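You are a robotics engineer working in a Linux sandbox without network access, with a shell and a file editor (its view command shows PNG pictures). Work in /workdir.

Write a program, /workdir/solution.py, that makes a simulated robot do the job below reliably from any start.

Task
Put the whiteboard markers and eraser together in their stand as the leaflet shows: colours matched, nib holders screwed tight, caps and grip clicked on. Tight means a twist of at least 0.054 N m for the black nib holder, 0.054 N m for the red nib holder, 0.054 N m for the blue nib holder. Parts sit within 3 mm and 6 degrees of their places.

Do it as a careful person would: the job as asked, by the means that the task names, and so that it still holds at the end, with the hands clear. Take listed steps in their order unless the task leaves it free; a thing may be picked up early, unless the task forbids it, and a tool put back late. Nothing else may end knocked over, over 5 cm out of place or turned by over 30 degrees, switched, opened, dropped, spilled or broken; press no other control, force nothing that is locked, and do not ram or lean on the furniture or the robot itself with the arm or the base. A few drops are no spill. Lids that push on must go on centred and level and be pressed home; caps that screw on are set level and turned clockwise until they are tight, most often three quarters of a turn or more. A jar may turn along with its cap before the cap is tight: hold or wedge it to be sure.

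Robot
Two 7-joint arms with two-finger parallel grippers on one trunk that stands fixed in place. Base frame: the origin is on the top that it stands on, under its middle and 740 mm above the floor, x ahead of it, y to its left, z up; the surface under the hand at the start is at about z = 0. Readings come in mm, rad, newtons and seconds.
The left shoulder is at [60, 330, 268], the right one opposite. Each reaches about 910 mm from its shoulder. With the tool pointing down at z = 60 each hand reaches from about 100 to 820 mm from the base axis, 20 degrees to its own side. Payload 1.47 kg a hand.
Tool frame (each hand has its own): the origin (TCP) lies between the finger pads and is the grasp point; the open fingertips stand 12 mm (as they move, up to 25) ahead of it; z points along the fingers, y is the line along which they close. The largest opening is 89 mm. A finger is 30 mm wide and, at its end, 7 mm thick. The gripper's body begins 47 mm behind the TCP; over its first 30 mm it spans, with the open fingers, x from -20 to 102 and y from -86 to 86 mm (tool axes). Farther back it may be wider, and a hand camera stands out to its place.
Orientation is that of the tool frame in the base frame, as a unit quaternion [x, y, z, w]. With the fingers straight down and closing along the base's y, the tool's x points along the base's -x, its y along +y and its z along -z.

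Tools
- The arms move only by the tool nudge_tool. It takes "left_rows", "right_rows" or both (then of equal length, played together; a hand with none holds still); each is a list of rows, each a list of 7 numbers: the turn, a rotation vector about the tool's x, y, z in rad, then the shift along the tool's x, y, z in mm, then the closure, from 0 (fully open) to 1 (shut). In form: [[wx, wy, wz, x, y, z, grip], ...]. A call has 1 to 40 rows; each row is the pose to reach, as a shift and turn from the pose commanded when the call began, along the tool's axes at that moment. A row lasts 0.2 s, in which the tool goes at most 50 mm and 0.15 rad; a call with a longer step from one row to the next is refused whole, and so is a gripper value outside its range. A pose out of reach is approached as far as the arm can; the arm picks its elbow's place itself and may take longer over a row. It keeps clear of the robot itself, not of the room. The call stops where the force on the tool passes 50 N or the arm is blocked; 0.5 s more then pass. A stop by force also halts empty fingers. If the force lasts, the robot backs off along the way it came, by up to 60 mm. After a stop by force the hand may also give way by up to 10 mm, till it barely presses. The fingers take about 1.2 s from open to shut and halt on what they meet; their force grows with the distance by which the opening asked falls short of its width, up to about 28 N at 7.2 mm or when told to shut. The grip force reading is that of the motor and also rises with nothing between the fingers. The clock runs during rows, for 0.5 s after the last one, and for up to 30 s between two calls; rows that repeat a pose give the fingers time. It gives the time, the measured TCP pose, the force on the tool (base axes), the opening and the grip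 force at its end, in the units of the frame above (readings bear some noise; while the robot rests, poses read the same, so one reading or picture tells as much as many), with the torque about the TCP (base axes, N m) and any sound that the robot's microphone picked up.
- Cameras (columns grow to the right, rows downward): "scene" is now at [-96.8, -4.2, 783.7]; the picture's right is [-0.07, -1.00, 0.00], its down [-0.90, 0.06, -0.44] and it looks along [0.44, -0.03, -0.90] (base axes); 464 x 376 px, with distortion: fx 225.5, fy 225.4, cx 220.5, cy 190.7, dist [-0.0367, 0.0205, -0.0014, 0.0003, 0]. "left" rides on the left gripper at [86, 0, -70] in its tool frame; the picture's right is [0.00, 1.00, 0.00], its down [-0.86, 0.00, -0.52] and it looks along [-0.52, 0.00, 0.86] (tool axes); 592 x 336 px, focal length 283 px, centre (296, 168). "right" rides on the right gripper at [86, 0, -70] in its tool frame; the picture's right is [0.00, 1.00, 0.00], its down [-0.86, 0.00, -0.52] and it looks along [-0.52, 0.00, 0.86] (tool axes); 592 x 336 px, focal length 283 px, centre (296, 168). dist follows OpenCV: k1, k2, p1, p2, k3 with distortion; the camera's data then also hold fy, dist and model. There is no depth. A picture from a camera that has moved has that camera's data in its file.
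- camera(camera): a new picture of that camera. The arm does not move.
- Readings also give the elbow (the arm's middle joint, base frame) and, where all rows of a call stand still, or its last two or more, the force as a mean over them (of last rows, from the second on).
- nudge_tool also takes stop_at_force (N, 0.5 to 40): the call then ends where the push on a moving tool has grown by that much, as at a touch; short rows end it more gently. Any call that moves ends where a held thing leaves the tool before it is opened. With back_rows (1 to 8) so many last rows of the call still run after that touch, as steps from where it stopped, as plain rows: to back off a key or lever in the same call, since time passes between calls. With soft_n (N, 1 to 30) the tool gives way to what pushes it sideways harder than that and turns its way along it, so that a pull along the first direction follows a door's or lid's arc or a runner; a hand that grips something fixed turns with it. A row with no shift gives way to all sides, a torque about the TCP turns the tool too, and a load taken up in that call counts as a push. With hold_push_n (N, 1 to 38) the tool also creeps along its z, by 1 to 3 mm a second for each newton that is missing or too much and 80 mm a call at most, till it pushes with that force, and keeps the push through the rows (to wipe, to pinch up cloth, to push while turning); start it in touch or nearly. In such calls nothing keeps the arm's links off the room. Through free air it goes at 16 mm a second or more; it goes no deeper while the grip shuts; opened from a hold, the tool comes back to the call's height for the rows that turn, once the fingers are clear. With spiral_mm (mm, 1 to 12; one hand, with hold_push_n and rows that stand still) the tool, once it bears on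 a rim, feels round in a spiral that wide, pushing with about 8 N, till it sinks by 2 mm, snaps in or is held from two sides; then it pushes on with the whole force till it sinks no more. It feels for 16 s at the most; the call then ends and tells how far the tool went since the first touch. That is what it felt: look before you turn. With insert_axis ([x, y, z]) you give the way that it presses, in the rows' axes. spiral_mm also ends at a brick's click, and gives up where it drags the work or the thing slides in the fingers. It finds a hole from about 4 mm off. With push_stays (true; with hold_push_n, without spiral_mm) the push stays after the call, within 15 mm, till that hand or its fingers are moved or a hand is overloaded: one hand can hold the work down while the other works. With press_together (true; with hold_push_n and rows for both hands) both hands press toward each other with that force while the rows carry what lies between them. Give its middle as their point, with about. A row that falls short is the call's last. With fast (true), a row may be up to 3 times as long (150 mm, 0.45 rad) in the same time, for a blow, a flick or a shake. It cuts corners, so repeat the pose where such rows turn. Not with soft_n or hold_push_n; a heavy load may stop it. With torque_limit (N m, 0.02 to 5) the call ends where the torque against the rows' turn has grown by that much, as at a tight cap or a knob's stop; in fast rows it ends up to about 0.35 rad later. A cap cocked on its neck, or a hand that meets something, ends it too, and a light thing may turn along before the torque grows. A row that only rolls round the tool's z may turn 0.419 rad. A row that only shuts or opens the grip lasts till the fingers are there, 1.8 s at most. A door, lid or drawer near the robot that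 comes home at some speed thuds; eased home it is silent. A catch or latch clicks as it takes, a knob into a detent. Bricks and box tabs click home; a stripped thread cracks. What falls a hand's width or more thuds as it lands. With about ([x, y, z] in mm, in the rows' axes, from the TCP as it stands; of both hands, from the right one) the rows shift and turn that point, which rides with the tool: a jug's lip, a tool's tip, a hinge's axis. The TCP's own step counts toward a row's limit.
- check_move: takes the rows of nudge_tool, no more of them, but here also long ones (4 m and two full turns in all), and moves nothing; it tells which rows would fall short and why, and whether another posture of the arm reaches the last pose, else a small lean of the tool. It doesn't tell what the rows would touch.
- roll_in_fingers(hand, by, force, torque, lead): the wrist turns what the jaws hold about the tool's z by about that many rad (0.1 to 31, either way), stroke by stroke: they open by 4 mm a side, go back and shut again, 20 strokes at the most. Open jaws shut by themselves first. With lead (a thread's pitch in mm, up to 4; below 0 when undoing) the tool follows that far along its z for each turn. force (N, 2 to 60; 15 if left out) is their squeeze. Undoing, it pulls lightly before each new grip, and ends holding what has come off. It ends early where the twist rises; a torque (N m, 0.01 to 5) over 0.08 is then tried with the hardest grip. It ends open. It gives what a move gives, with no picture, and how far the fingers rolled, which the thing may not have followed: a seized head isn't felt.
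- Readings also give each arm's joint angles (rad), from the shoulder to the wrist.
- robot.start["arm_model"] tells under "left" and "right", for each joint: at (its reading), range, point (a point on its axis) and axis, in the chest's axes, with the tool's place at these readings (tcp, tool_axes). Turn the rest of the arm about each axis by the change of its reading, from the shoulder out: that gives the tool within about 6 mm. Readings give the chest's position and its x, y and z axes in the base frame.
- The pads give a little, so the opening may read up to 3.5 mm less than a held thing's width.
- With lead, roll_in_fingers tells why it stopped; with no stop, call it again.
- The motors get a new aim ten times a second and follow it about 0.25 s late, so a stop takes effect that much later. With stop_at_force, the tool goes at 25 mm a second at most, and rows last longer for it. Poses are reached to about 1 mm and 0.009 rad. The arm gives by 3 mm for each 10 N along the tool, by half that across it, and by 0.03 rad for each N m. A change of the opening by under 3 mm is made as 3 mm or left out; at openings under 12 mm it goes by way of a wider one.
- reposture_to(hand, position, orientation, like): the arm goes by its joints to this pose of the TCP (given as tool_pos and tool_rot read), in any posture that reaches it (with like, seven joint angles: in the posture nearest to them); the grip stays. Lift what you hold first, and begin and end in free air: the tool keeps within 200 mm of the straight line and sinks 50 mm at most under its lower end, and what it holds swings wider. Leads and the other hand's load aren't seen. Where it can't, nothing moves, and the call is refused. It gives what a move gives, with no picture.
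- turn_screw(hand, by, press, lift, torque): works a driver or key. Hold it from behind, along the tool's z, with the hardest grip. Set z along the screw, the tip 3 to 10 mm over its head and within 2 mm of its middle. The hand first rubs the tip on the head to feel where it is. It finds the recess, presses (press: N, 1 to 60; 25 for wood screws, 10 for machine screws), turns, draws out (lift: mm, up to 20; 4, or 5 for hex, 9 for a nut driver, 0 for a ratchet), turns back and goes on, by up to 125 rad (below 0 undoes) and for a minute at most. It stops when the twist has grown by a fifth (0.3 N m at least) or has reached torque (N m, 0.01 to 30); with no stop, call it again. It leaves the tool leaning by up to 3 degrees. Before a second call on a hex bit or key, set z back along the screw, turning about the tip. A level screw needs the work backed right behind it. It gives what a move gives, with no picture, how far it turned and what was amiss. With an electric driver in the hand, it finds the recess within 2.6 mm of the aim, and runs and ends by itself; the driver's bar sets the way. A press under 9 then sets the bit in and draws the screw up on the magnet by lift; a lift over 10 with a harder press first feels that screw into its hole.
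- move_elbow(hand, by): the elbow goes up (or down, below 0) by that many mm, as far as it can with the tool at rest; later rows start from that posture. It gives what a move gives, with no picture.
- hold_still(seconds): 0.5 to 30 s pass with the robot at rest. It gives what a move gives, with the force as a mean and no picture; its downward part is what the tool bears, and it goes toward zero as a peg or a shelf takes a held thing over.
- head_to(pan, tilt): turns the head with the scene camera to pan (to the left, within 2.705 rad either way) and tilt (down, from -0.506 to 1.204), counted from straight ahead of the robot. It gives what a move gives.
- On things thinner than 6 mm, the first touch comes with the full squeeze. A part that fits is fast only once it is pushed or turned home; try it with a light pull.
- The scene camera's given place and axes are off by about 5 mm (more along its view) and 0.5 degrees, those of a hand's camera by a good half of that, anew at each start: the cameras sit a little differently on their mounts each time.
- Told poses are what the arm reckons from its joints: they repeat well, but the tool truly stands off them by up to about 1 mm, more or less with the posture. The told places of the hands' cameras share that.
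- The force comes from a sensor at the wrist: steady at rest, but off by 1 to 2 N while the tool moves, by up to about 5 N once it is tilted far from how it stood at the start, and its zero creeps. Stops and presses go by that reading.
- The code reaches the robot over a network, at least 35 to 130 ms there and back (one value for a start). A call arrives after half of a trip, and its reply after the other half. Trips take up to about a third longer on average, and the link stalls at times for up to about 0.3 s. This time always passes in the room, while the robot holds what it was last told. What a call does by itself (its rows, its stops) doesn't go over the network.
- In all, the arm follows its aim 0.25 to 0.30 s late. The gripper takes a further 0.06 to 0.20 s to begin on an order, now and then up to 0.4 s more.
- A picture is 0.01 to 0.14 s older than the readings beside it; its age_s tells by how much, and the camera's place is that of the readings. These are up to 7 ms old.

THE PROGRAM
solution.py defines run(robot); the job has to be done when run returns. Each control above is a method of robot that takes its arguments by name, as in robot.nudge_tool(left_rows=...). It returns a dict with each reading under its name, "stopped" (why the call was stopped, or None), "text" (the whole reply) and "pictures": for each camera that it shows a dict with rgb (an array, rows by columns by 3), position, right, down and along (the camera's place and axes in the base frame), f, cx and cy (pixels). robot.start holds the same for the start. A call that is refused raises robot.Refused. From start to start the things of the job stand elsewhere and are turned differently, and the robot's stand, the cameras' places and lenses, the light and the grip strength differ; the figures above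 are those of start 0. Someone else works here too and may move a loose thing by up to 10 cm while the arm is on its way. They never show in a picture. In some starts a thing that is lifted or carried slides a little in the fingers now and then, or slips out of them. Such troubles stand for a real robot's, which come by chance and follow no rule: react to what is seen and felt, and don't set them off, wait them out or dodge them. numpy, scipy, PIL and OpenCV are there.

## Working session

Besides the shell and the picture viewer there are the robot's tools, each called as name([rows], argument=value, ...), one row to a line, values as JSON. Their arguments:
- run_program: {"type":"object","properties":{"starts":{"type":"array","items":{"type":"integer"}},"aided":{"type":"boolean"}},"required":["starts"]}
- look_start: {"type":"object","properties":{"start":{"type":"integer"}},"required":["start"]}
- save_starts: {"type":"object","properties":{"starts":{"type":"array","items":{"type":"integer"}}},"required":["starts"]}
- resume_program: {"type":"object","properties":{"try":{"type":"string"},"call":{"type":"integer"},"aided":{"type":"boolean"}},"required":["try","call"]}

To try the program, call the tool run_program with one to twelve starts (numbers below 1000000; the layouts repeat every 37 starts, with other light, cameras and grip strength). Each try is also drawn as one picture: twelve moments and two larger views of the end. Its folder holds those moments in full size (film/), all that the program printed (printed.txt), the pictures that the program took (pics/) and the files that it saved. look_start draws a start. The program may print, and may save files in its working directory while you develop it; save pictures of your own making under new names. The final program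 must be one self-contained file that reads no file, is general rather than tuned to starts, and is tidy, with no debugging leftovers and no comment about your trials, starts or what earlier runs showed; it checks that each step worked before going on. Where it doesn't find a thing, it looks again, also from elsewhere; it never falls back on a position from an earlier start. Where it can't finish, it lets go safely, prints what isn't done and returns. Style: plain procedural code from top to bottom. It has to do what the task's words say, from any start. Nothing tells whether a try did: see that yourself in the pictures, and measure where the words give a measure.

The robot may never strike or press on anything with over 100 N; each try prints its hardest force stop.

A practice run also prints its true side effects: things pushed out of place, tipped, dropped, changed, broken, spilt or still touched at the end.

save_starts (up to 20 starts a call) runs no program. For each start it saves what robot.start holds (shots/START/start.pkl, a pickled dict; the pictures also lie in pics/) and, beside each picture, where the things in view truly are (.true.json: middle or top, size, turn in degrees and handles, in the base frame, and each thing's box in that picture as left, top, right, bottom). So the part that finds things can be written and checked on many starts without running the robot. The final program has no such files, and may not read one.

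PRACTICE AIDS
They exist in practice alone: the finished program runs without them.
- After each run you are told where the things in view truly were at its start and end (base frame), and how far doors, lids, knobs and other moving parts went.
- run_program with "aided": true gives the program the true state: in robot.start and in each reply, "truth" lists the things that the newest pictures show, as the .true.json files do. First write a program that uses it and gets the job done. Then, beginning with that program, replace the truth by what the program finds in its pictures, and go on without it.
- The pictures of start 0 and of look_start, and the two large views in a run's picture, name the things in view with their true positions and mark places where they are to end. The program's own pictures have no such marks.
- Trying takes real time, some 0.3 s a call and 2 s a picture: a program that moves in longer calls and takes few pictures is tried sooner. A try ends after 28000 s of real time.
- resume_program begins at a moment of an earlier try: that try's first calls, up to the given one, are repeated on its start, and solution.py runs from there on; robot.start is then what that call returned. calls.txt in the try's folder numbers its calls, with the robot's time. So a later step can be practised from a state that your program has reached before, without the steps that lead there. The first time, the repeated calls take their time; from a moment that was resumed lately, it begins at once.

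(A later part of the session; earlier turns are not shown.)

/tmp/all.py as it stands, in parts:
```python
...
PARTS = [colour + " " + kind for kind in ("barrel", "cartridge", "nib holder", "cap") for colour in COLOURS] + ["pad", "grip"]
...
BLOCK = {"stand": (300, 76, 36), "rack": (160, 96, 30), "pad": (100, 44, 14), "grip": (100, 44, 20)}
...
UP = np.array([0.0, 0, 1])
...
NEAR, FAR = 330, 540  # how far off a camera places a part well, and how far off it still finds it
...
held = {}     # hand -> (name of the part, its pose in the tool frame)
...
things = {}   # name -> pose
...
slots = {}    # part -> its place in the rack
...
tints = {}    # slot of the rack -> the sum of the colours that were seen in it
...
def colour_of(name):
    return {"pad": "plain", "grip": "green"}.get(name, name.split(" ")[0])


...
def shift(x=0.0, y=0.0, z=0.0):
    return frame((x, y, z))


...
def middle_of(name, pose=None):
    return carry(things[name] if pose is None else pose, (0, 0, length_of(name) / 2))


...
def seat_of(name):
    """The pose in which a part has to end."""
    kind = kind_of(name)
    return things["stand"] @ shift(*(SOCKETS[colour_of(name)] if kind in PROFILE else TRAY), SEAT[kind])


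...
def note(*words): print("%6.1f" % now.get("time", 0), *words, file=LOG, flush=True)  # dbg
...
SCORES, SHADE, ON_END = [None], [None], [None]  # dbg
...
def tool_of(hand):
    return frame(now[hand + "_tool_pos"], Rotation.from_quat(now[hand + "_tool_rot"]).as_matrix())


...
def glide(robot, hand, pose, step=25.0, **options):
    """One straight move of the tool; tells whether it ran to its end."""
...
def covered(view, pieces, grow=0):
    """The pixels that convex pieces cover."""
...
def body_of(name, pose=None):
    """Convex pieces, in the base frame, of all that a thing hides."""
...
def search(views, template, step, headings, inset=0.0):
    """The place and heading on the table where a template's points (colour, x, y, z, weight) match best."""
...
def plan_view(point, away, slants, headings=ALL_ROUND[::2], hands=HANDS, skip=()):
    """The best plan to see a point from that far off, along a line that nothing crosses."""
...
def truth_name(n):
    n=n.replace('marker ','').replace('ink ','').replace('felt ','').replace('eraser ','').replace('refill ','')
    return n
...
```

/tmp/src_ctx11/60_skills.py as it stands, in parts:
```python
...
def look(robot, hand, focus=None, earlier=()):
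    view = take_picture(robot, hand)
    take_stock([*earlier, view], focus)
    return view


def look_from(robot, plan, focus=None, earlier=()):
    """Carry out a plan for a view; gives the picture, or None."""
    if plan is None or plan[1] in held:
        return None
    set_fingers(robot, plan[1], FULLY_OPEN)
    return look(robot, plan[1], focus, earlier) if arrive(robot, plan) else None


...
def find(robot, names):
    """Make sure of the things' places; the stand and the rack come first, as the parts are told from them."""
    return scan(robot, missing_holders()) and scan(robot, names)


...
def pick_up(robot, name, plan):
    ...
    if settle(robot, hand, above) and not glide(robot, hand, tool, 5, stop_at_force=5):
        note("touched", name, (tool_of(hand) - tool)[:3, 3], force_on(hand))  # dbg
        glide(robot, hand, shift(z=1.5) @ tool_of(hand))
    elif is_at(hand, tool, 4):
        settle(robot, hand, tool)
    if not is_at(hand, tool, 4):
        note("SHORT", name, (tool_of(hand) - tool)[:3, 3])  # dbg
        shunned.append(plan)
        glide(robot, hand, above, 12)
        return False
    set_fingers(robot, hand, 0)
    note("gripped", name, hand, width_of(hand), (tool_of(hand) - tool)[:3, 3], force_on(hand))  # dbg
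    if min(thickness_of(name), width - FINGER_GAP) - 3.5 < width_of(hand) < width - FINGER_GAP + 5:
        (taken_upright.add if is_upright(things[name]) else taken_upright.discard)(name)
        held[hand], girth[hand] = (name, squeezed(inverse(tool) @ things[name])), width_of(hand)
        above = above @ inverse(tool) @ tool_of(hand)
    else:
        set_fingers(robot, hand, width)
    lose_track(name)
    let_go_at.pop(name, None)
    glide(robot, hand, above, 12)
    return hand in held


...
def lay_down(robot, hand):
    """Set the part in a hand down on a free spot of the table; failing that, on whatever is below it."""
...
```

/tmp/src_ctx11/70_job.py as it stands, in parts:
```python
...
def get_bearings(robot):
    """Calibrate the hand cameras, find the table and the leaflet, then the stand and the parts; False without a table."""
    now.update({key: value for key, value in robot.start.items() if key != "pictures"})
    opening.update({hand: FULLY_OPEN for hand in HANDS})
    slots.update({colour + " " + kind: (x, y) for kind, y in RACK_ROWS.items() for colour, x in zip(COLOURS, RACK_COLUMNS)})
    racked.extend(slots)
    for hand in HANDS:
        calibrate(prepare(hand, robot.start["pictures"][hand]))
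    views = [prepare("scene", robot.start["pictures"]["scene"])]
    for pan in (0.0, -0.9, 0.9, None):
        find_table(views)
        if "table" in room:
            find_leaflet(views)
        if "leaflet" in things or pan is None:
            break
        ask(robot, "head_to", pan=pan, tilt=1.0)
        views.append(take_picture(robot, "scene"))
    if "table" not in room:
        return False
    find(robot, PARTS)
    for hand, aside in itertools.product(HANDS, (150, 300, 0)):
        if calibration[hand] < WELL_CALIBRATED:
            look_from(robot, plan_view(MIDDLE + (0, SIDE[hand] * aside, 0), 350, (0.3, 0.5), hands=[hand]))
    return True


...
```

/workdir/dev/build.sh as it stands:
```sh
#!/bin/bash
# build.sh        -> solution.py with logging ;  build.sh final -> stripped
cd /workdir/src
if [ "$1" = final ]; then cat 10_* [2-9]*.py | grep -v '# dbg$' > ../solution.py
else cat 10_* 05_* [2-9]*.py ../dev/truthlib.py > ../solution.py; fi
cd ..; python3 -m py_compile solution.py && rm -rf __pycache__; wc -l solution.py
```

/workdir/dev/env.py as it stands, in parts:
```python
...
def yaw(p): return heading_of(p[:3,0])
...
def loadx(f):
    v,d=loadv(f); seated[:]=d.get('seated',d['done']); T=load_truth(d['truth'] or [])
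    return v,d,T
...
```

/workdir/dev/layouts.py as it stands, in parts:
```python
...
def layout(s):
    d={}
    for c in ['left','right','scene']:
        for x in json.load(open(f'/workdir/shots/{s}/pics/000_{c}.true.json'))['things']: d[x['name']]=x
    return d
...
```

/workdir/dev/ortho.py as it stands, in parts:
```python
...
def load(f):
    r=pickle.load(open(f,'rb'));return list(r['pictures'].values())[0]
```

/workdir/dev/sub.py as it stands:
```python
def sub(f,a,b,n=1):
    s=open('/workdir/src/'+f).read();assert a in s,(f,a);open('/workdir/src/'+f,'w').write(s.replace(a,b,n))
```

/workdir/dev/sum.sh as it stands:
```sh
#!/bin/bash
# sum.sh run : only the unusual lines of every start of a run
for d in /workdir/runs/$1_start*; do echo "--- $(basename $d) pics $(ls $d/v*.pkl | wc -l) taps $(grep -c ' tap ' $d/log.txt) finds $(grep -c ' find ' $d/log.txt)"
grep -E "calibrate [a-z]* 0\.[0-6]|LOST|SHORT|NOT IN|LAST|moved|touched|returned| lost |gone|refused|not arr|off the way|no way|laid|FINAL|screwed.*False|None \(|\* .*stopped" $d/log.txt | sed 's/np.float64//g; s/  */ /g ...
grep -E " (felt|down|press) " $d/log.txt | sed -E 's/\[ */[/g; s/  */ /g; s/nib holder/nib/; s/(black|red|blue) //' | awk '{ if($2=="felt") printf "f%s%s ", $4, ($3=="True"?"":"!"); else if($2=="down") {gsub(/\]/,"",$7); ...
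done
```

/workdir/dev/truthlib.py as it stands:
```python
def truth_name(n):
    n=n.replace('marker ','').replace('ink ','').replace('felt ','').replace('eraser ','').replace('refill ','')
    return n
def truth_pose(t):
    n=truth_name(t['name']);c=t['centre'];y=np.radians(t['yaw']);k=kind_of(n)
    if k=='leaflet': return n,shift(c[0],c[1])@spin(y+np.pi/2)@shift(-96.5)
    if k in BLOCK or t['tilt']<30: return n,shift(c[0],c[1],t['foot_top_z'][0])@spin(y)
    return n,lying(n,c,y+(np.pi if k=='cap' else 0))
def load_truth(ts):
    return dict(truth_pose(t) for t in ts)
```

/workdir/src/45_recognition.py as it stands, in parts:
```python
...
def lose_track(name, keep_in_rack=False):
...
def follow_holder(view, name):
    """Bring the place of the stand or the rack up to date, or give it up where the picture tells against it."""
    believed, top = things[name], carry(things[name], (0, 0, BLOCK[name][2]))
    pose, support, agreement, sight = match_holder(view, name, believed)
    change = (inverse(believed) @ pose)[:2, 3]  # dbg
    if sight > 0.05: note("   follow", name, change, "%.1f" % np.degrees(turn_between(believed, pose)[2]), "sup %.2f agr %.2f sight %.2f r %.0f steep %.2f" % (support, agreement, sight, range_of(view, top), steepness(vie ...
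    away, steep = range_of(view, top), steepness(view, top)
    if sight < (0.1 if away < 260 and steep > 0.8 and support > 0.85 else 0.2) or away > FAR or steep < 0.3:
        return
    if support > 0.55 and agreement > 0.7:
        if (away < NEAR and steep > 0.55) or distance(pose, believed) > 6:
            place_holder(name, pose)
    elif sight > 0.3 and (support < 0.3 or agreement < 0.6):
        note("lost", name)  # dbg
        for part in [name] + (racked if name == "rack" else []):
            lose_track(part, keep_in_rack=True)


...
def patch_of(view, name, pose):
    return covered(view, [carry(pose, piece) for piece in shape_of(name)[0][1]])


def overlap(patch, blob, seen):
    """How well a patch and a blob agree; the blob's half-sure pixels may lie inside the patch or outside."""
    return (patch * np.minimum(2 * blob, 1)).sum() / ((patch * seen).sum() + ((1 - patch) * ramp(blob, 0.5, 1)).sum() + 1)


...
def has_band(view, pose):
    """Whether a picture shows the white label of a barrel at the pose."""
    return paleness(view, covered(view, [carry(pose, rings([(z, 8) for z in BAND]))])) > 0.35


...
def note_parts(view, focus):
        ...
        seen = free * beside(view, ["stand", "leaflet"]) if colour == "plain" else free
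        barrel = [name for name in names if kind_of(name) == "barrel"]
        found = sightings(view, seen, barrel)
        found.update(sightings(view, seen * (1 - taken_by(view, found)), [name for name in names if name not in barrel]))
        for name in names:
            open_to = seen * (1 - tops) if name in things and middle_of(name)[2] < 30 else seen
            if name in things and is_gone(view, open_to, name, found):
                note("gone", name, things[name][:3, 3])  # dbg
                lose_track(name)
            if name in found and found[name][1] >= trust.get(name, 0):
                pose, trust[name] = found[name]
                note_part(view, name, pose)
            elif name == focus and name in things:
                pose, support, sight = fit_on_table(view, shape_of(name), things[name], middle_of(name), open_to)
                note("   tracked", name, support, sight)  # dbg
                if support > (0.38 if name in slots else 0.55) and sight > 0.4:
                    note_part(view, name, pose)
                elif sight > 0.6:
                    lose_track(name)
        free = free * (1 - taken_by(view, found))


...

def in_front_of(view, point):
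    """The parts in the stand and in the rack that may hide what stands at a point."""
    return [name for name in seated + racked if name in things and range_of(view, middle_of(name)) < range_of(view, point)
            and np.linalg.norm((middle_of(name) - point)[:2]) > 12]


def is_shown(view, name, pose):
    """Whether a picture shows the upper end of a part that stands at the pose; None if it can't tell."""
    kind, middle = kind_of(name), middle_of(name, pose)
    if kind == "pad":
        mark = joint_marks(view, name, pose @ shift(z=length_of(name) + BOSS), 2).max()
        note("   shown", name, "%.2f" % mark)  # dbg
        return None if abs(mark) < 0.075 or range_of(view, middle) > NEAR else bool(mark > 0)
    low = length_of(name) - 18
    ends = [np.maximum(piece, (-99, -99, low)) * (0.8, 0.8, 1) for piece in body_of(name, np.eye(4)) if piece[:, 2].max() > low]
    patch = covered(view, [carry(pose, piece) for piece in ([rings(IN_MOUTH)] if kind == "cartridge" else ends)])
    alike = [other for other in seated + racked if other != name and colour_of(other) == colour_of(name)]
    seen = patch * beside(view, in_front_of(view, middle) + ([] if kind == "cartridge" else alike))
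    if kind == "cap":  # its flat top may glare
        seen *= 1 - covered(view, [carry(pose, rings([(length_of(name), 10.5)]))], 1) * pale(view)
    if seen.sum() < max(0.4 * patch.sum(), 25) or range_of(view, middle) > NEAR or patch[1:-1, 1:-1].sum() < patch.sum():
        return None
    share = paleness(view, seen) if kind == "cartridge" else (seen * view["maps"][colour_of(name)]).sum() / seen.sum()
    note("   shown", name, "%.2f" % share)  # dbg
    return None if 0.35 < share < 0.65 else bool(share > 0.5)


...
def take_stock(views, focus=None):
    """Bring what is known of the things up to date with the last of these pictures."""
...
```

View /workdir/view/a.png

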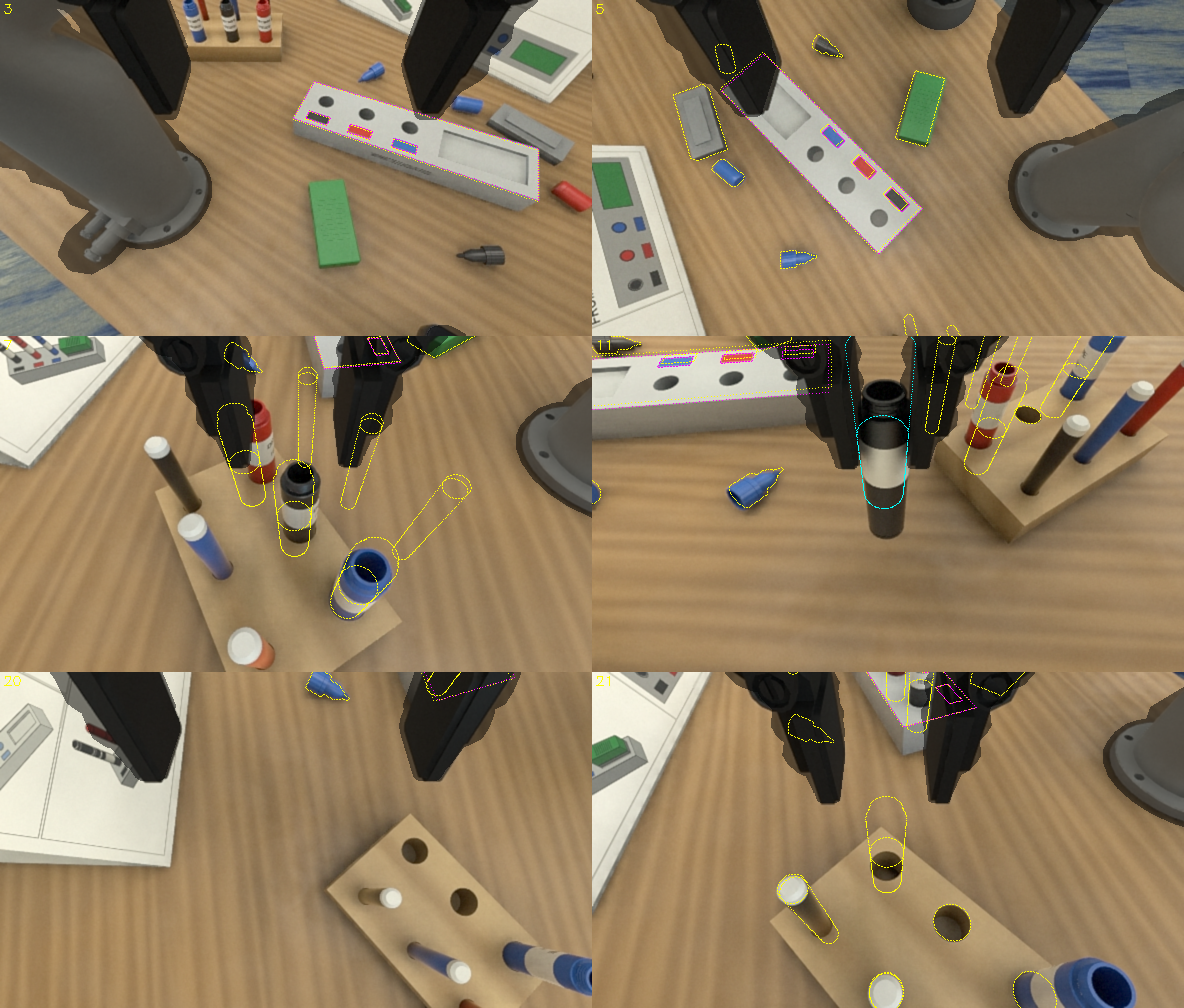

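```bash
cd /workdir; cat > dev/t_first.py <<'EOF'
exec(open('/workdir/dev/env.py').read())
import re
for run in sorted(glob.glob('/workdir/runs/04[5-9]_start*')+glob.glob('/workdir/runs/05*_start*')):
    pic=None
    for l in open(run+'/log.txt'):
        m=re.search(r'picture (\d+) ',l)
        if m: pic=int(m.group(1))
        m=re.search(r'search (rack|stand) (\S+) \[\s*(\S+)\s+(\S+?)\s*\] \[array',l)
        if m and pic:
            d=pickle.load(open(run+'/v%03d.pkl'%pic,'rb')); p=np.array([float(m.group(3)),float(m.group(4)),30]); e=np.array(d['picture']['position'])
            r=np.linalg.norm(e-p); T=layout(int(run.split('start')[1])%37); t=[x for n,x in T.items() if m.group(1) in n]
            err=np.linalg.norm(p[:2]-t[0]['centre'][:2]) if t else -1
            if r>470 or err>12 or (e[2]-30)/r<.6: print(run[-12:],pic,m.group(1),m.group(2),'r %.0f steep %.2f err %.0f'%(r,(e[2]-30)/r,err),l.split('[array')[1].strip()[:60])
EOF
python3 dev/t_first.py; cat > /tmp/c.py <<'EOF'
import re,glob
for f in sorted(glob.glob('runs/04[5-9]_start*/log.txt')+glob.glob('runs/05*_start*/log.txt')):
    for l in open(f):
        m=re.search(r'follow (\w+) .* sup (\S+) agr (\S+) sight (\S+) r (\S+) steep (\S+)',l)
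        if m:
            s,a,si,r,st=map(float,m.groups()[1:])
            if si>.3 and r<540 and st>.3 and not(s>.55 and a>.7): print(f[5:17],'LOST' if s<.3 or a<.6 else '    ',l.strip()[:110])
EOF
python3 /tmp/c.py
```

```text
045_start260 4 rack 0.68 r 407 steep 0.73 err 13 ([0.74, 0.92, 0.7 ])]
046_start350 6 rack 0.65 r 506 steep 0.59 err -1 ([0.74, 0.82, 0.99])]
046_start363 3 stand 0.65 r 549 steep 0.54 err 1 ([0.99, 1.  , 0.68])]
047_start381 3 rack 0.51 r 547 steep 0.54 err -1 ([0.65, 0.83, 0.47])]
048_start389 1 rack 0.74 r 485 steep 0.61 err 9 ([0.79, 0.96, 0.88])]
050_start422 3 rack 0.80 r 480 steep 0.62 err -1 ([0.71, 1.  , 0.61])]
050_start425 3 rack 0.72 r 508 steep 0.59 err 55 ([0.62, 0.8 , 0.91])]
050_start426 1 rack 0.65 r 489 steep 0.61 err 5 ([0.78, 0.96, 0.85])]
045_start260      60.6    follow rack [3.98 1.28] -1.1 sup 0.55 agr 0.85 sight 0.94 r 198 steep 0.60
045_start260      67.2    follow rack [2.39 2.9 ] -0.1 sup 0.52 agr 0.90 sight 0.96 r 183 steep 0.65
045_start260      80.8    follow rack [2.24 2.41] -0.4 sup 0.47 agr 0.89 sight 0.35 r 226 steep 0.44
045_start260      96.6    follow rack [3.04 2.26] -0.8 sup 0.48 agr 0.95 sight 0.45 r 246 steep 0.55
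047_start381      44.6    follow rack [-14.63   2.54] 1.7 sup 0.55 agr 0.63 sight 0.34 r 477 steep 0.65
047_start381      63.6    follow rack [1.65 0.81] -0.1 sup 0.53 agr 0.62 sight 0.43 r 421 steep 0.67
048_start371      173.3    follow stand [-4.99  0.22] 0.4 sup 0.68 agr 0.67 sight 0.36 r 235 steep 0.44
048_start371      177.0    follow stand [-5.37  0.35] 0.5 sup 0.72 agr 0.70 sight 0.39 r 237 steep 0.44
048_start376      194.9    follow rack [ 0.72 -0.9 ] -0.1 sup 0.55 agr 0.87 sight 0.63 r 261 steep 0.77
048_start389      359.7    follow rack [ 1.5  -0.11] 0.3 sup 0.48 agr 0.77 sight 0.88 r 208 steep 0.62
048_start402      285.5    follow rack [-2.47  1.18] 0.2 sup 0.38 agr 0.86 sight 0.36 r 227 steep 0.46
048_start402      511.1    follow rack [-0.92  0.84] -0.3 sup 0.37 agr 0.68 sight 0.82 r 299 steep 0.35
050_start417      1061.5    follow stand [ 4.11 -1.41] 0.3 sup 0.67 agr 0.66 sight 0.37 r 253 steep 0.92
050_start417      1061.5    follow stand [ 4.2  -1.52] 0.3 sup 0.67 agr 0.66 sight 0.37 r 253 steep 0.92
050_start417      1061.5    follow stand [ 4.42 -1.4 ] 0.3 sup 0.68 agr 0.65 sight 0.37 r 252 steep 0.92
050_start425      47.6    follow rack [6.67 1.96] -8.9 sup 0.55 agr 0.64 sight 0.83 r 201 steep 0.85
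050_start425      128.1    follow rack [0.76 0.31] -0.4 sup 0.52 agr 0.64 sight 0.52 r 275 steep 0.61
050_start425 LOST 190.5    follow rack [ 1.55 -0.31] -0.9 sup 0.38 agr 0.50 sight 0.38 r 344 steep 0.54
050_start425      362.9    follow rack [-1.17 -0.23] 0.2 sup 0.79 agr 0.68 sight 0.99 r 473 steep 0.62
```

```bash
cd /workdir; python3 - <<'EOF'
exec(open('/workdir/dev/sub.py').read())
sub('45_recognition.py','''def in_front_of(view, point):''','''def slide_of(view, hand):
    """How far along its length a held block lies from where it is thought to be."""
    name, grasp = held[hand]
    poses = {slide: tool_of(hand) @ grasp @ shift(slide) for slide in sorted(range(-72, 73, 3), key=abs)}
    patches = {slide: patch_of(view, name, pose) for slide, pose in poses.items()}
    blob = view["maps"][colour_of(name)] * view["seen"] * np.max(list(patches.values()), 0)
    SHADE[0] = {slide: round(float(overlap(patches[slide], blob, view["seen"])), 2) for slide in patches}  # dbg
    return max(patches, key=lambda slide: overlap(patches[slide], blob, view["seen"]) - abs(slide) / 1000)


def in_front_of(view, point):''')
EOF
cat > dev/t_slide.py <<'EOF'
exec(open('/workdir/dev/env.py').read())
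import re
out=[]
for run in sorted(glob.glob('/workdir/runs/04[5-9]_start*')+glob.glob('/workdir/runs/05*_start*')):
    for f in sorted(glob.glob(run+'/v*.pkl')):
        d=pickle.load(open(f,'rb'))
        if d['camera'] in d['held'] and d['held'][d['camera']][0] in BLOCK:
            v,d,T=loadx(f); h=d['camera']; n,g=held[h]; p=tool_of(h)@g
            t=[x for x in d['truth'] or [] if truth_name(x['name'])==n]
            true=(np.array(t[0]['centre'])-middle_of(n,p))@p[:3,:3] if t else None
            over='stand' in things and np.linalg.norm((p-seat_of(n))[:2,3])<30
            s=slide_of(v,h)
            out.append((n,over,abs(s)>4))
            if abs(s)>4 or (t and abs(true[0])>5): print(f[14:],n,'over' if over else 'table',s,SHADE[0][s],SHADE[0][0],true if t else '?', 'up %.1f'%p[2,2])
import collections; print(collections.Counter(out))
EOF
python3 dev/t_slide.py
```

```text
045_start100/v052.pkl pad over -15 0.92 0.75 [-0.11 -1.21  2.47] up 1.0
045_start101/v061.pkl pad over 18 0.86 0.68 [0.9  0.01 3.17] up 1.0
045_start110/v047.pkl pad over -18 0.87 0.71 [-0.68 -0.7   1.27] up 1.0
045_start260/v062.pkl pad over -18 0.87 0.69 [-0.73 -0.51  1.97] up 1.0
045_start300/v048.pkl pad over -21 0.86 0.68 [0.8  0.15 2.87] up 1.0
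045_start301/v044.pkl pad over 18 0.87 0.68 [0.58 0.68 1.67] up 1.0
045_start302/v048.pkl pad over 21 0.88 0.66 [-1.69  0.15 -1.03] up 1.0
045_start303/v048.pkl pad over 21 0.85 0.66 [0.95 0.19 1.77] up 1.0
045_start304/v038.pkl pad over 36 0.86 0.56 [ 1.43 -0.2   1.67] up 1.0
045_start305/v048.pkl pad over 18 0.87 0.7 [1.8  0.09 2.17] up 1.0
046_start101/v050.pkl pad over 18 0.86 0.68 [ 1.   -0.01  2.77] up 1.0
046_start304/v053.pkl pad over 18 0.89 0.69 [ 1.05 -0.51  1.17] up 1.0
046_start333/v045.pkl pad over -18 0.88 0.7 [0.41 0.23 1.87] up 1.0
046_start336/v051.pkl pad over 15 0.89 0.74 [-0.34 -0.11  2.17] up 1.0
046_start346/v081.pkl pad over -24 0.85 0.55 [-0.27 -0.44  1.58] up 1.0
046_start350/v076.pkl pad over -27 0.85 0.61 [-1.37  0.26  2.07] up 1.0
046_start363/v048.pkl pad over -18 0.87 0.68 [-1.17 -0.72  1.38] up 1.0
046_start367/v076.pkl pad over -18 0.89 0.7 [-0.14  0.87  1.67] up 1.0
047_start388/v020.pkl pad table 15 0.9 0.81 [0.37 0.59 2.53] up -0.0
048_start371/v013.pkl pad over -39 0.85 0.54 [-1.17  0.6   1.57] up 1.0
048_start376/v015.pkl pad over 18 0.83 0.66 [-0.66  0.05  2.17] up 1.0
048_start382/v013.pkl pad over 30 0.88 0.59 [1.14 0.39 2.27] up 1.0
048_start389/v011.pkl pad over -21 0.86 0.68 [0.37 0.2  1.97] up 1.0
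048_start395/v016.pkl pad over 33 0.88 0.58 [-1.5  -0.24  1.77] up 1.0
048_start402/v009.pkl pad over 18 0.86 0.68 [-0.27  0.27  2.07] up 1.0
048_start402/v042.pkl grip table -6 0.97 0.92 [-3.78 -0.53  0.52] up 0.0
049_start371/v014.pkl pad over -39 0.85 0.55 [-0.58  0.5   2.37] up 1.0
049_start376/v012.pkl pad over -36 0.87 0.57 [ 0.55 -0.39  2.67] up 1.0
050_start335/v051.pkl pad over -18 0.86 0.69 [-0.38 -0.08  1.87] up 1.0
050_start350/v050.pkl pad over 18 0.88 0.69 [ 0.54 -0.04  1.57] up 1.0
050_start367/v052.pkl pad over -24 0.9 0.66 [-0.51 -0.2   1.13] up 1.0
050_start417/v043.pkl pad over 15 0.89 0.73 [1.51 0.26 1.67] up 1.0
050_start417/v046.pkl grip over 54 0.99 0.37 [49.64  0.98 18.08] up 1.0
050_start417/v053.pkl grip table -36 0.99 0.5 [-33.39   0.84   0.51] up 1.0
050_start417/v054.pkl grip table -36 0.99 0.5 [-33.83  -0.14   2.97] up 1.0
050_start419/v047.pkl pad over 18 0.88 0.71 [3.14 0.13 1.66] up 1.0
050_start421/v050.pkl pad over 18 0.84 0.68 [ 0.94 -0.44  1.87] up 1.0
050_start422/v055.pkl pad over 18 0.88 0.7 [ 2.06 -0.66  1.68] up 1.0
050_start425/v099.pkl pad over 36 0.88 0.55 [-0.26  0.17 -0.63] up 1.0
050_start426/v048.pkl pad over 18 0.89 0.7 [ 0.27 -0.23  0.27] up 1.0
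Counter({('grip', np.True_, False): 78, ('grip', np.False_, False): 47, ('pad', np.True_, True): 35, ('pad', np.False_, False): 13, ('grip', np.False_, True): 3, ('pad', np.True_, False): 2, ('pad', np.False_, True): 1, ('grip', np.True_, True): 1})
```

```bash
cd /workdir; python3 - <<'EOF'
exec(open('/workdir/dev/sub.py').read())
sub('45_recognition.py','''    poses = {slide: tool_of(hand) @ grasp @ shift(slide) for slide in sorted(range(-72, 73, 3), key=abs)}
    patches = {slide: patch_of(view, name, pose) for slide, pose in poses.items()}
    blob = view["maps"][colour_of(name)] * view["seen"] * np.max(list(patches.values()), 0)
    SHADE[0] = {slide: round(float(overlap(patches[slide], blob, view["seen"])), 2) for slide in patches}  # dbg
    return max(patches, key=lambda slide: overlap(patches[slide], blob, view["seen"]) - abs(slide) / 1000)
''','''    grey = [piece for other in ("stand", "leaflet") if other in things and name == "pad" for piece in body_of(other)]
    seen = view["seen"] * (1 - covered(view, grey, 4))
    patches = {slide: patch_of(view, name, tool_of(hand) @ grasp @ shift(slide)) for slide in range(-72, 73, 3)}
    blob = view["maps"][colour_of(name)] * seen * np.max(list(patches.values()), 0)
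    SHADE[0] = {slide: round(float(overlap(patches[slide], blob, seen)), 2) for slide in patches}  # dbg
    return max(patches, key=lambda slide: overlap(patches[slide], blob, seen) - abs(slide) / 300)
''')
sub('60_skills.py','''    glide(robot, hand, above, 12)
    return hand in held


def rake_out''','''    glide(robot, hand, above, 12)
    slide = slide_of(look(robot, hand), hand) if hand in held and name in BLOCK else 0
    if abs(slide) > 8:
        note("SLID", name, slide)  # dbg
        held[hand] = name, held[hand][1] @ shift(slide)
        lay_down(robot, hand)
    return hand in held


def rake_out''')
sub('45_recognition.py','''    return None if 0.35 < share < 0.65 else bool(share > 0.5)''','''    least = 0.8 if kind == "grip" else 0.5
    return None if abs(share - least) < 0.3 * (1 - least) else bool(share > least)''')
sub('45_recognition.py','''    if support > 0.55 and agreement > 0.7:
        if (away''','''    if support > (0.45 if agreement > 0.8 else 0.55) and agreement > 0.7:
        if (away''')
sub('45_recognition.py','''    elif sight > 0.3 and (support < 0.3 or agreement < 0.6):
        note("lost", name)  # dbg
''','''    elif sight > 0.3 and (support < 0.3 or agreement < (0.7 if sight > 0.5 and away < NEAR else 0.6)):
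        note("lost", name)  # dbg
        tints.clear()
''')
sub('45_recognition.py','''                if support > (0.38 if name in slots else 0.55) and sight > 0.4:
''','''                if support > (0.38 if name in slots else 0.55) and sight > 0.4 and (name not in barrel or has_band(view, pose)):
''')
sub('70_job.py','''    find(robot, PARTS)
    for hand, aside''','''    if find(robot, []):  # from far off, the rack's two rows may be mistaken for each other
        look_from(robot, plan_view(middle_of("rack") + 40 * UP, 270, (0.2, 0.5)))
    find(robot, PARTS)
    for hand, aside''')
EOF
sed -i "s/if abs(s)>4 or/if abs(s)>4 or/" dev/t_slide.py; python3 dev/t_slide.py; cat > /tmp/d.py <<'EOF'
exec(open('/workdir/dev/env.py').read())
v,d,T=loadx('/workdir/runs/050_start425/v007.pkl'); take_stock([v],'black barrel'); print(things['rack'][:3,3],np.degrees(yaw(things['rack'])),slots)
EOF
python3 /tmp/d.py | cut -c1-250
```

```text
045_start300/v048.pkl pad over -24 0.11 0.0 [0.8  0.15 2.87] up 1.0
047_start388/v020.pkl pad table 15 0.9 0.81 [0.37 0.59 2.53] up -0.0
048_start402/v042.pkl grip table -6 0.97 0.92 [-3.78 -0.53  0.52] up 0.0
050_start417/v046.pkl grip over 54 0.99 0.37 [49.64  0.98 18.08] up 1.0
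050_start417/v053.pkl grip table -36 0.99 0.5 [-33.39   0.84   0.51] up 1.0
050_start417/v054.pkl grip table -36 0.99 0.5 [-33.83  -0.14   2.97] up 1.0
050_start425/v099.pkl pad over 6 0.91 0.8 [-0.26  0.17 -0.63] up 1.0
Counter({('grip', np.True_, False): 78, ('grip', np.False_, False): 47, ('pad', np.True_, False): 35, ('pad', np.False_, False): 13, ('grip', np.False_, True): 3, ('pad', np.True_, True): 2, ('pad', np.False_, True): 1, ('grip', np.True_, True): 1})
  47.6    follow stand [-2.24  0.96] 0.2 sup 1.00 agr 1.00 sight 0.06 r 442 steep 0.37
  47.6    follow rack [6.67 1.96] -8.9 sup 0.55 agr 0.64 sight 0.83 r 201 steep 0.85
  47.6 lost rack
  47.6 search rack 0.88 [352. 432.] [array([0.72, 0.91, 0.9 ])]
[354.46 425.45  -0.  ] -59.56120619688497 {'black barrel': (0, -28), 'red barrel': (55, -28), 'blue barrel': (-55, -28), 'black cartridge': (55, 28), 'red cartridge': (-55, 28), 'blue cartridge': (0, 28)}
```

```bash
cd /workdir; python3 - <<'EOF'
exec(open('/workdir/dev/sub.py').read())
sub('45_recognition.py','- abs(slide) / 300)','- abs(slide) / 150)')
sub('45_recognition.py','''        tints.clear()
        for part in [name] + (racked if name == "rack" else []):
            lose_track(part, keep_in_rack=True)
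''','''        lose_track(name)
        for part in racked if name == "rack" else []:
            lose_track(part, keep_in_rack=True)
            tints.pop(slots[part], None)
''')
EOF
N=9 W=110 dev/sum.sh 050 | grep -v "^$" | cut -c1-200
```

```text
--- 050_start335 pics 63 taps 25 finds 7
 98.1 *  (right hand): it sank and bears again, or is held from two sides []
 237.9 refused reposture_to it found no way there; nothing moved
 237.9 off the way left None [ 0.36 -0.74 0.3 2.58 0.21 1.28 -0.98] [ 0.31 -0.71 0. 2.02 0.11 1.34 -1.46]
 237.9 refused reposture_to it found no way there; nothing moved
 237.9 off the way left None [ 0.33 -0.72 0.15 2.3 0.16 1.31 -1.22] [ 0.31 -0.71 0. 2.02 0.11 1.34 -1.46]
 237.9 refused reposture_to it found no way there; nothing moved
 237.9 off the way left None [ 0.33 -0.72 0.15 2.3 0.16 1.31 -1.22] [ 0.31 -0.71 0. 2.02 0.11 1.34 -1.46]
 237.9 refused reposture_to it found no way there; nothing moved
 237.9 off the way left None [ 0.33 -0.72 0.1 2.21 0.14 1.32 -1.3 ] [ 0.31 -0.71 0. 2.02 0.11 1.34 -1.46]
bar-0 bar24 bar0 bar24 bar0 car-0 car-0 car0 f1.8 nib7 nib2 nib0 f0.1 nib-0 f3.6 nib-0 cap0 P1 cap-2 P1 cap0 P1 f-0.3 pad0 f0.1 gri-0 P1 
--- 050_start349 pics 59 taps 37 finds 13
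 85.8 *  (left hand): it sank and bears again, or is held from two sides []
 149.4 *  (left hand): it sank and bears again, or is held from two sides []
1081.1 FINAL ('', 11)
bar24 bar-1 bar-1 bar28 bar-0 car-1 car70 car0 car0 f1.6 nib1 nib0 f2.9 nib2 nib0 f-0.4 nib0 cap2 P1 cap0 P1 cap1 P1 f-0.7 pad-0 f-0.1 gri2 gri-0 P1 
--- 050_start350 pics 61 taps 34 finds 8
 81.4 *  (right hand): it sank and bears again, or is held from two sides []
 154.9 *  (right hand): it sank and bears again, or is held from two sides []
 422.4 plan red nib holder None (0.0, (0.69), (0.76))
 456.3 laid red nib holder [ 367.53 -147.21 14.79]
 619.9 plan blue nib holder None (0.0, (0.5), (0.62))
 655.1 laid blue nib holder [ 373.21 -150.14 14.79]
1110.6 FINAL ('', 12)
bar26 bar-0 bar0 bar26 bar-0 car-1 car0 car-0 f-1.3 nib-0 f-1.3 nib1 nib-0 f-1.1 nib1 cap-2 P2 cap-3 P2 cap-2 P1 f0.2 pad0 f0.4 gri0 P1 
--- 050_start367 pics 65 taps 24 finds 7
 71.7 *  (right hand): it sank and bears again, or is held from two sides []
 176.3 *  (right hand): it sank and bears again, or is held from two sides []
 620.8 plan blue nib holder None (0.0, (0.79), (0.82))
 661.0 laid blue nib holder [362.09 38.57 14.79]
 921.2 plan red cap None (1.0, (1.18), (1.01))
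 966.6 laid red cap [304.32 58.84 10.5 ]
 985.9 moved red cap [304.32 58.84 10.5 ] [288.54 66.27 10.5 ]
1143.4 * reposture_to stopped (left hand): the held thing left the tool []
1143.4 LOST pad [195.7 -85.5 102.1]
bar27 bar0 bar-2 bar28 bar0 car-0 car-0 car1 f0.1 nib2 nib0 f-0.1 nib2 nib0 f-0.3 nib-0 cap-1 P1 cap-2 P1 cap-1 P1 f0.1 pad0 f0.0 gri2 gri-0 P1 
--- 050_start417 pics 67 taps 34 finds 3
 51.5 *  (right hand): it sank and bears again, or is held from two sides []
 82.9 *  (right hand): it sank and bears again, or is held from two sides []
1004.7 laid grip [ 380. -130. 0.]
1006.4 moved grip [ 380. -130. 0.] [ 346.79 -133.62 0. ]
1073.3 FINAL ('red barrel 2.2/0.0 blue barrel 14.9/18.0 red nib holder 4.2/0.0 red cap 4.2/0.0 blue nib holder
bar27 bar0 bar27 bar13 bar-0 car0 car-0 car-1 f0.8 nib2 nib0 f1.1 nib-1 f-0.6 nib-0 cap-2 P1 cap-0 P1 cap-1 P1 f0.5 pad4 pad0 f10.5 gri4 gri-3 P4 f0.3 gri2 gri-0 P1 
--- 050_start419 pics 59 taps 31 finds 9
 0.0 calibrate left 0.66 [0.62 1.33 0.11]
 34.3 refused reposture_to it found no way there; nothing moved
 34.3 off the way left None [-0.07 -0.15 0.46 2.11 -0.11 0.85 0.49] [-0.09 -0.16 0.32 1.76 -0.04 1.19 0.28]
 34.3 refused reposture_to it found no way there; nothing moved
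 34.3 off the way left None [-0.07 -0.15 0.46 2.11 -0.11 0.85 0.49] [-0.09 -0.16 0.32 1.76 -0.04 1.19 0.28]
 34.3 refused reposture_to it found no way there; nothing moved
 34.3 off the way left None [-0.07 -0.15 0.46 2.11 -0.11 0.85 0.49] [-0.09 -0.16 0.32 1.76 -0.04 1.19 0.28]
 35.8 refused reposture_to it found no way there; nothing moved
 35.8 off the way left None [-0.07 -0.15 0.46 2.11 -0.11 0.85 0.49] [-0.06 -0.15 0.37 1.93 -0.08 1.02 0.39]
bar-0 bar27 bar0 bar26 bar-0 car-0 car-0 car69 car-0 f4.0 nib-0 f1.9 nib9 nib2 nib1 f3.7 nib0 cap2 P1 cap0 P1 cap1 P1 f0.0 pad5 pad0 f0.5 gri-0 P1 
--- 050_start421 pics 61 taps 29 finds 8
 73.1 *  (right hand): it sank and bears again, or is held from two sides []
 106.1 *  (right hand): it sank and bears again, or is held from two sides []
 159.4 *  (left hand): it sank and bears again, or is held from two sides []
 257.1 moved black nib holder [ 241.17 -173.47 -0. ] [ 243.65 -163.61 14.79]
 705.6 plan black cap None (0.0, (0.33), (0.6))
 723.9 refused reposture_to it found no way there; nothing moved
 723.9 off the way right None [-0.3 -0.06 1.05 2.07 0.06 1.1 -1.26] [-0.46 0.33 1.79 2.19 -0.36 1.06 -1.57]
 738.6 laid black cap [432.88 6.53 10.5 ]
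 986.0 FINAL ('', 12)
bar28 bar-1 bar27 bar-0 bar26 bar-1 car0 car0 car-0 f0.5 nib7 nib1 nib-0 f0.3 nib-1 f1.3 nib-0 cap3 P2 cap0 P2 cap-1 P1 f0.2 pad-0 f0.5 gri-0 P1 
--- 050_start422 pics 66 taps 29 finds 10
 130.1 *  (right hand): it sank and bears again, or is held from two sides []
 185.2 *  (left hand): it sank and bears again, or is held from two sides []
 313.1 plan black nib holder None (0.0, (0.57), (0.3))
 338.0 laid black nib holder [137.28 -31.08 14.79]
 963.0 plan blue cap None (0.0, (0.31), (0.56))
1012.2 laid blue cap [444.21 -52.5 10.5 ]
1262.0 FINAL ('', 10)
bar-0 bar24 bar0 bar24 bar-0 car-1 car0 car0 f-1.0 nib1 f0.9 nib0 f-0.7 nib-0 cap-4 P1 cap-3 P1 cap-1 P1 f0.6 pad4 pad0 f-0.4 gri-0 P1 
--- 050_start425 pics 141 taps 21 finds 103
 113.0 LAST RESORT black barrel [439.8 289.6 133.7]
 154.1 *  (left hand): it sank and bears again, or is held from two sides []
 186.2 *  (left hand): it sank and bears again, or is held from two sides []
 190.5 lost rack
 226.2 gone blue cap [408.57 20.31 10.5 ]
 226.2 plan blue barrel None (0.0, (0.33), (0.3))
 256.6 laid blue barrel [ 223.45 -287.35 10.5 ]
 610.5 off the way right None [-0.15 0.66 -0.43 0.23 -0.45 1.62 1.49] [-0.12 0.47 -0.25 0.57 -0.67 1.51 1.59]
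 739.8 off the way left None [-0.05 -1.03 -0.07 1.59 0.44 1.36 0.7 ] [-0.58 -0.96 -0.17 1.54 0.92 1.63 0.43]
bar27 bar0 bar28 bar-0 car0 car-1 f0.4 nib1 nib-0 f0.6 nib0 cap0 P1 cap-0 P1 f2.6 pad0 f-0.4 gri2 gri-0 P1 
--- 050_start426 pics 61 taps 36 finds 5
 33.2 refused reposture_to it found no way there; nothing moved
 33.2 off the way left None [-1.37 -0.16 0.22 1.31 -0. 0.69 -1.58] [-1.59 0.1 -0. 1.55 -0. 1.35 -1.12]
 179.0 off the way left None [-0.19 0.01 1.3 1.98 -0.02 1.16 -1.01] [ 0.47 0. 0.64 1.98 -0. 1.16 -1.02]
 264.0 refused reposture_to it found no way there; nothing moved
 264.0 off the way right None [ 0.75 -0.41 -0.46 2.56 1.63 0.22 -0.72] [ 1.38 -0.84 -1.16 2.76 2.15 -0.42 0.12
 264.0 refused reposture_to it found no way there; nothing moved
 264.0 off the way right None [ 0.91 -0.51 -0.63 2.61 1.76 0.06 -0.51] [ 1.38 -0.84 -1.16 2.76 2.15 -0.42 0.12
 265.8 refused reposture_to it found no way there; nothing moved
 265.8 off the way right None [ 0.75 -0.41 -0.46 2.56 1.63 0.22 -0.72] [ 1.04 -0.61 -0.78 2.68 1.81 -0.08 -0.2
bar0 bar-0 bar0 car70 car-0 car-1 car70 car-1 f0.2 nib0 f-0.0 nib1 f-1.4 nib-0 cap-1 P1 cap-2 P1 cap-1 P1 f2.0 pad0 f5.1 gri1 P3 
```

```bash
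cd /workdir; dev/build.sh
```

```text
2314 solution.py
```

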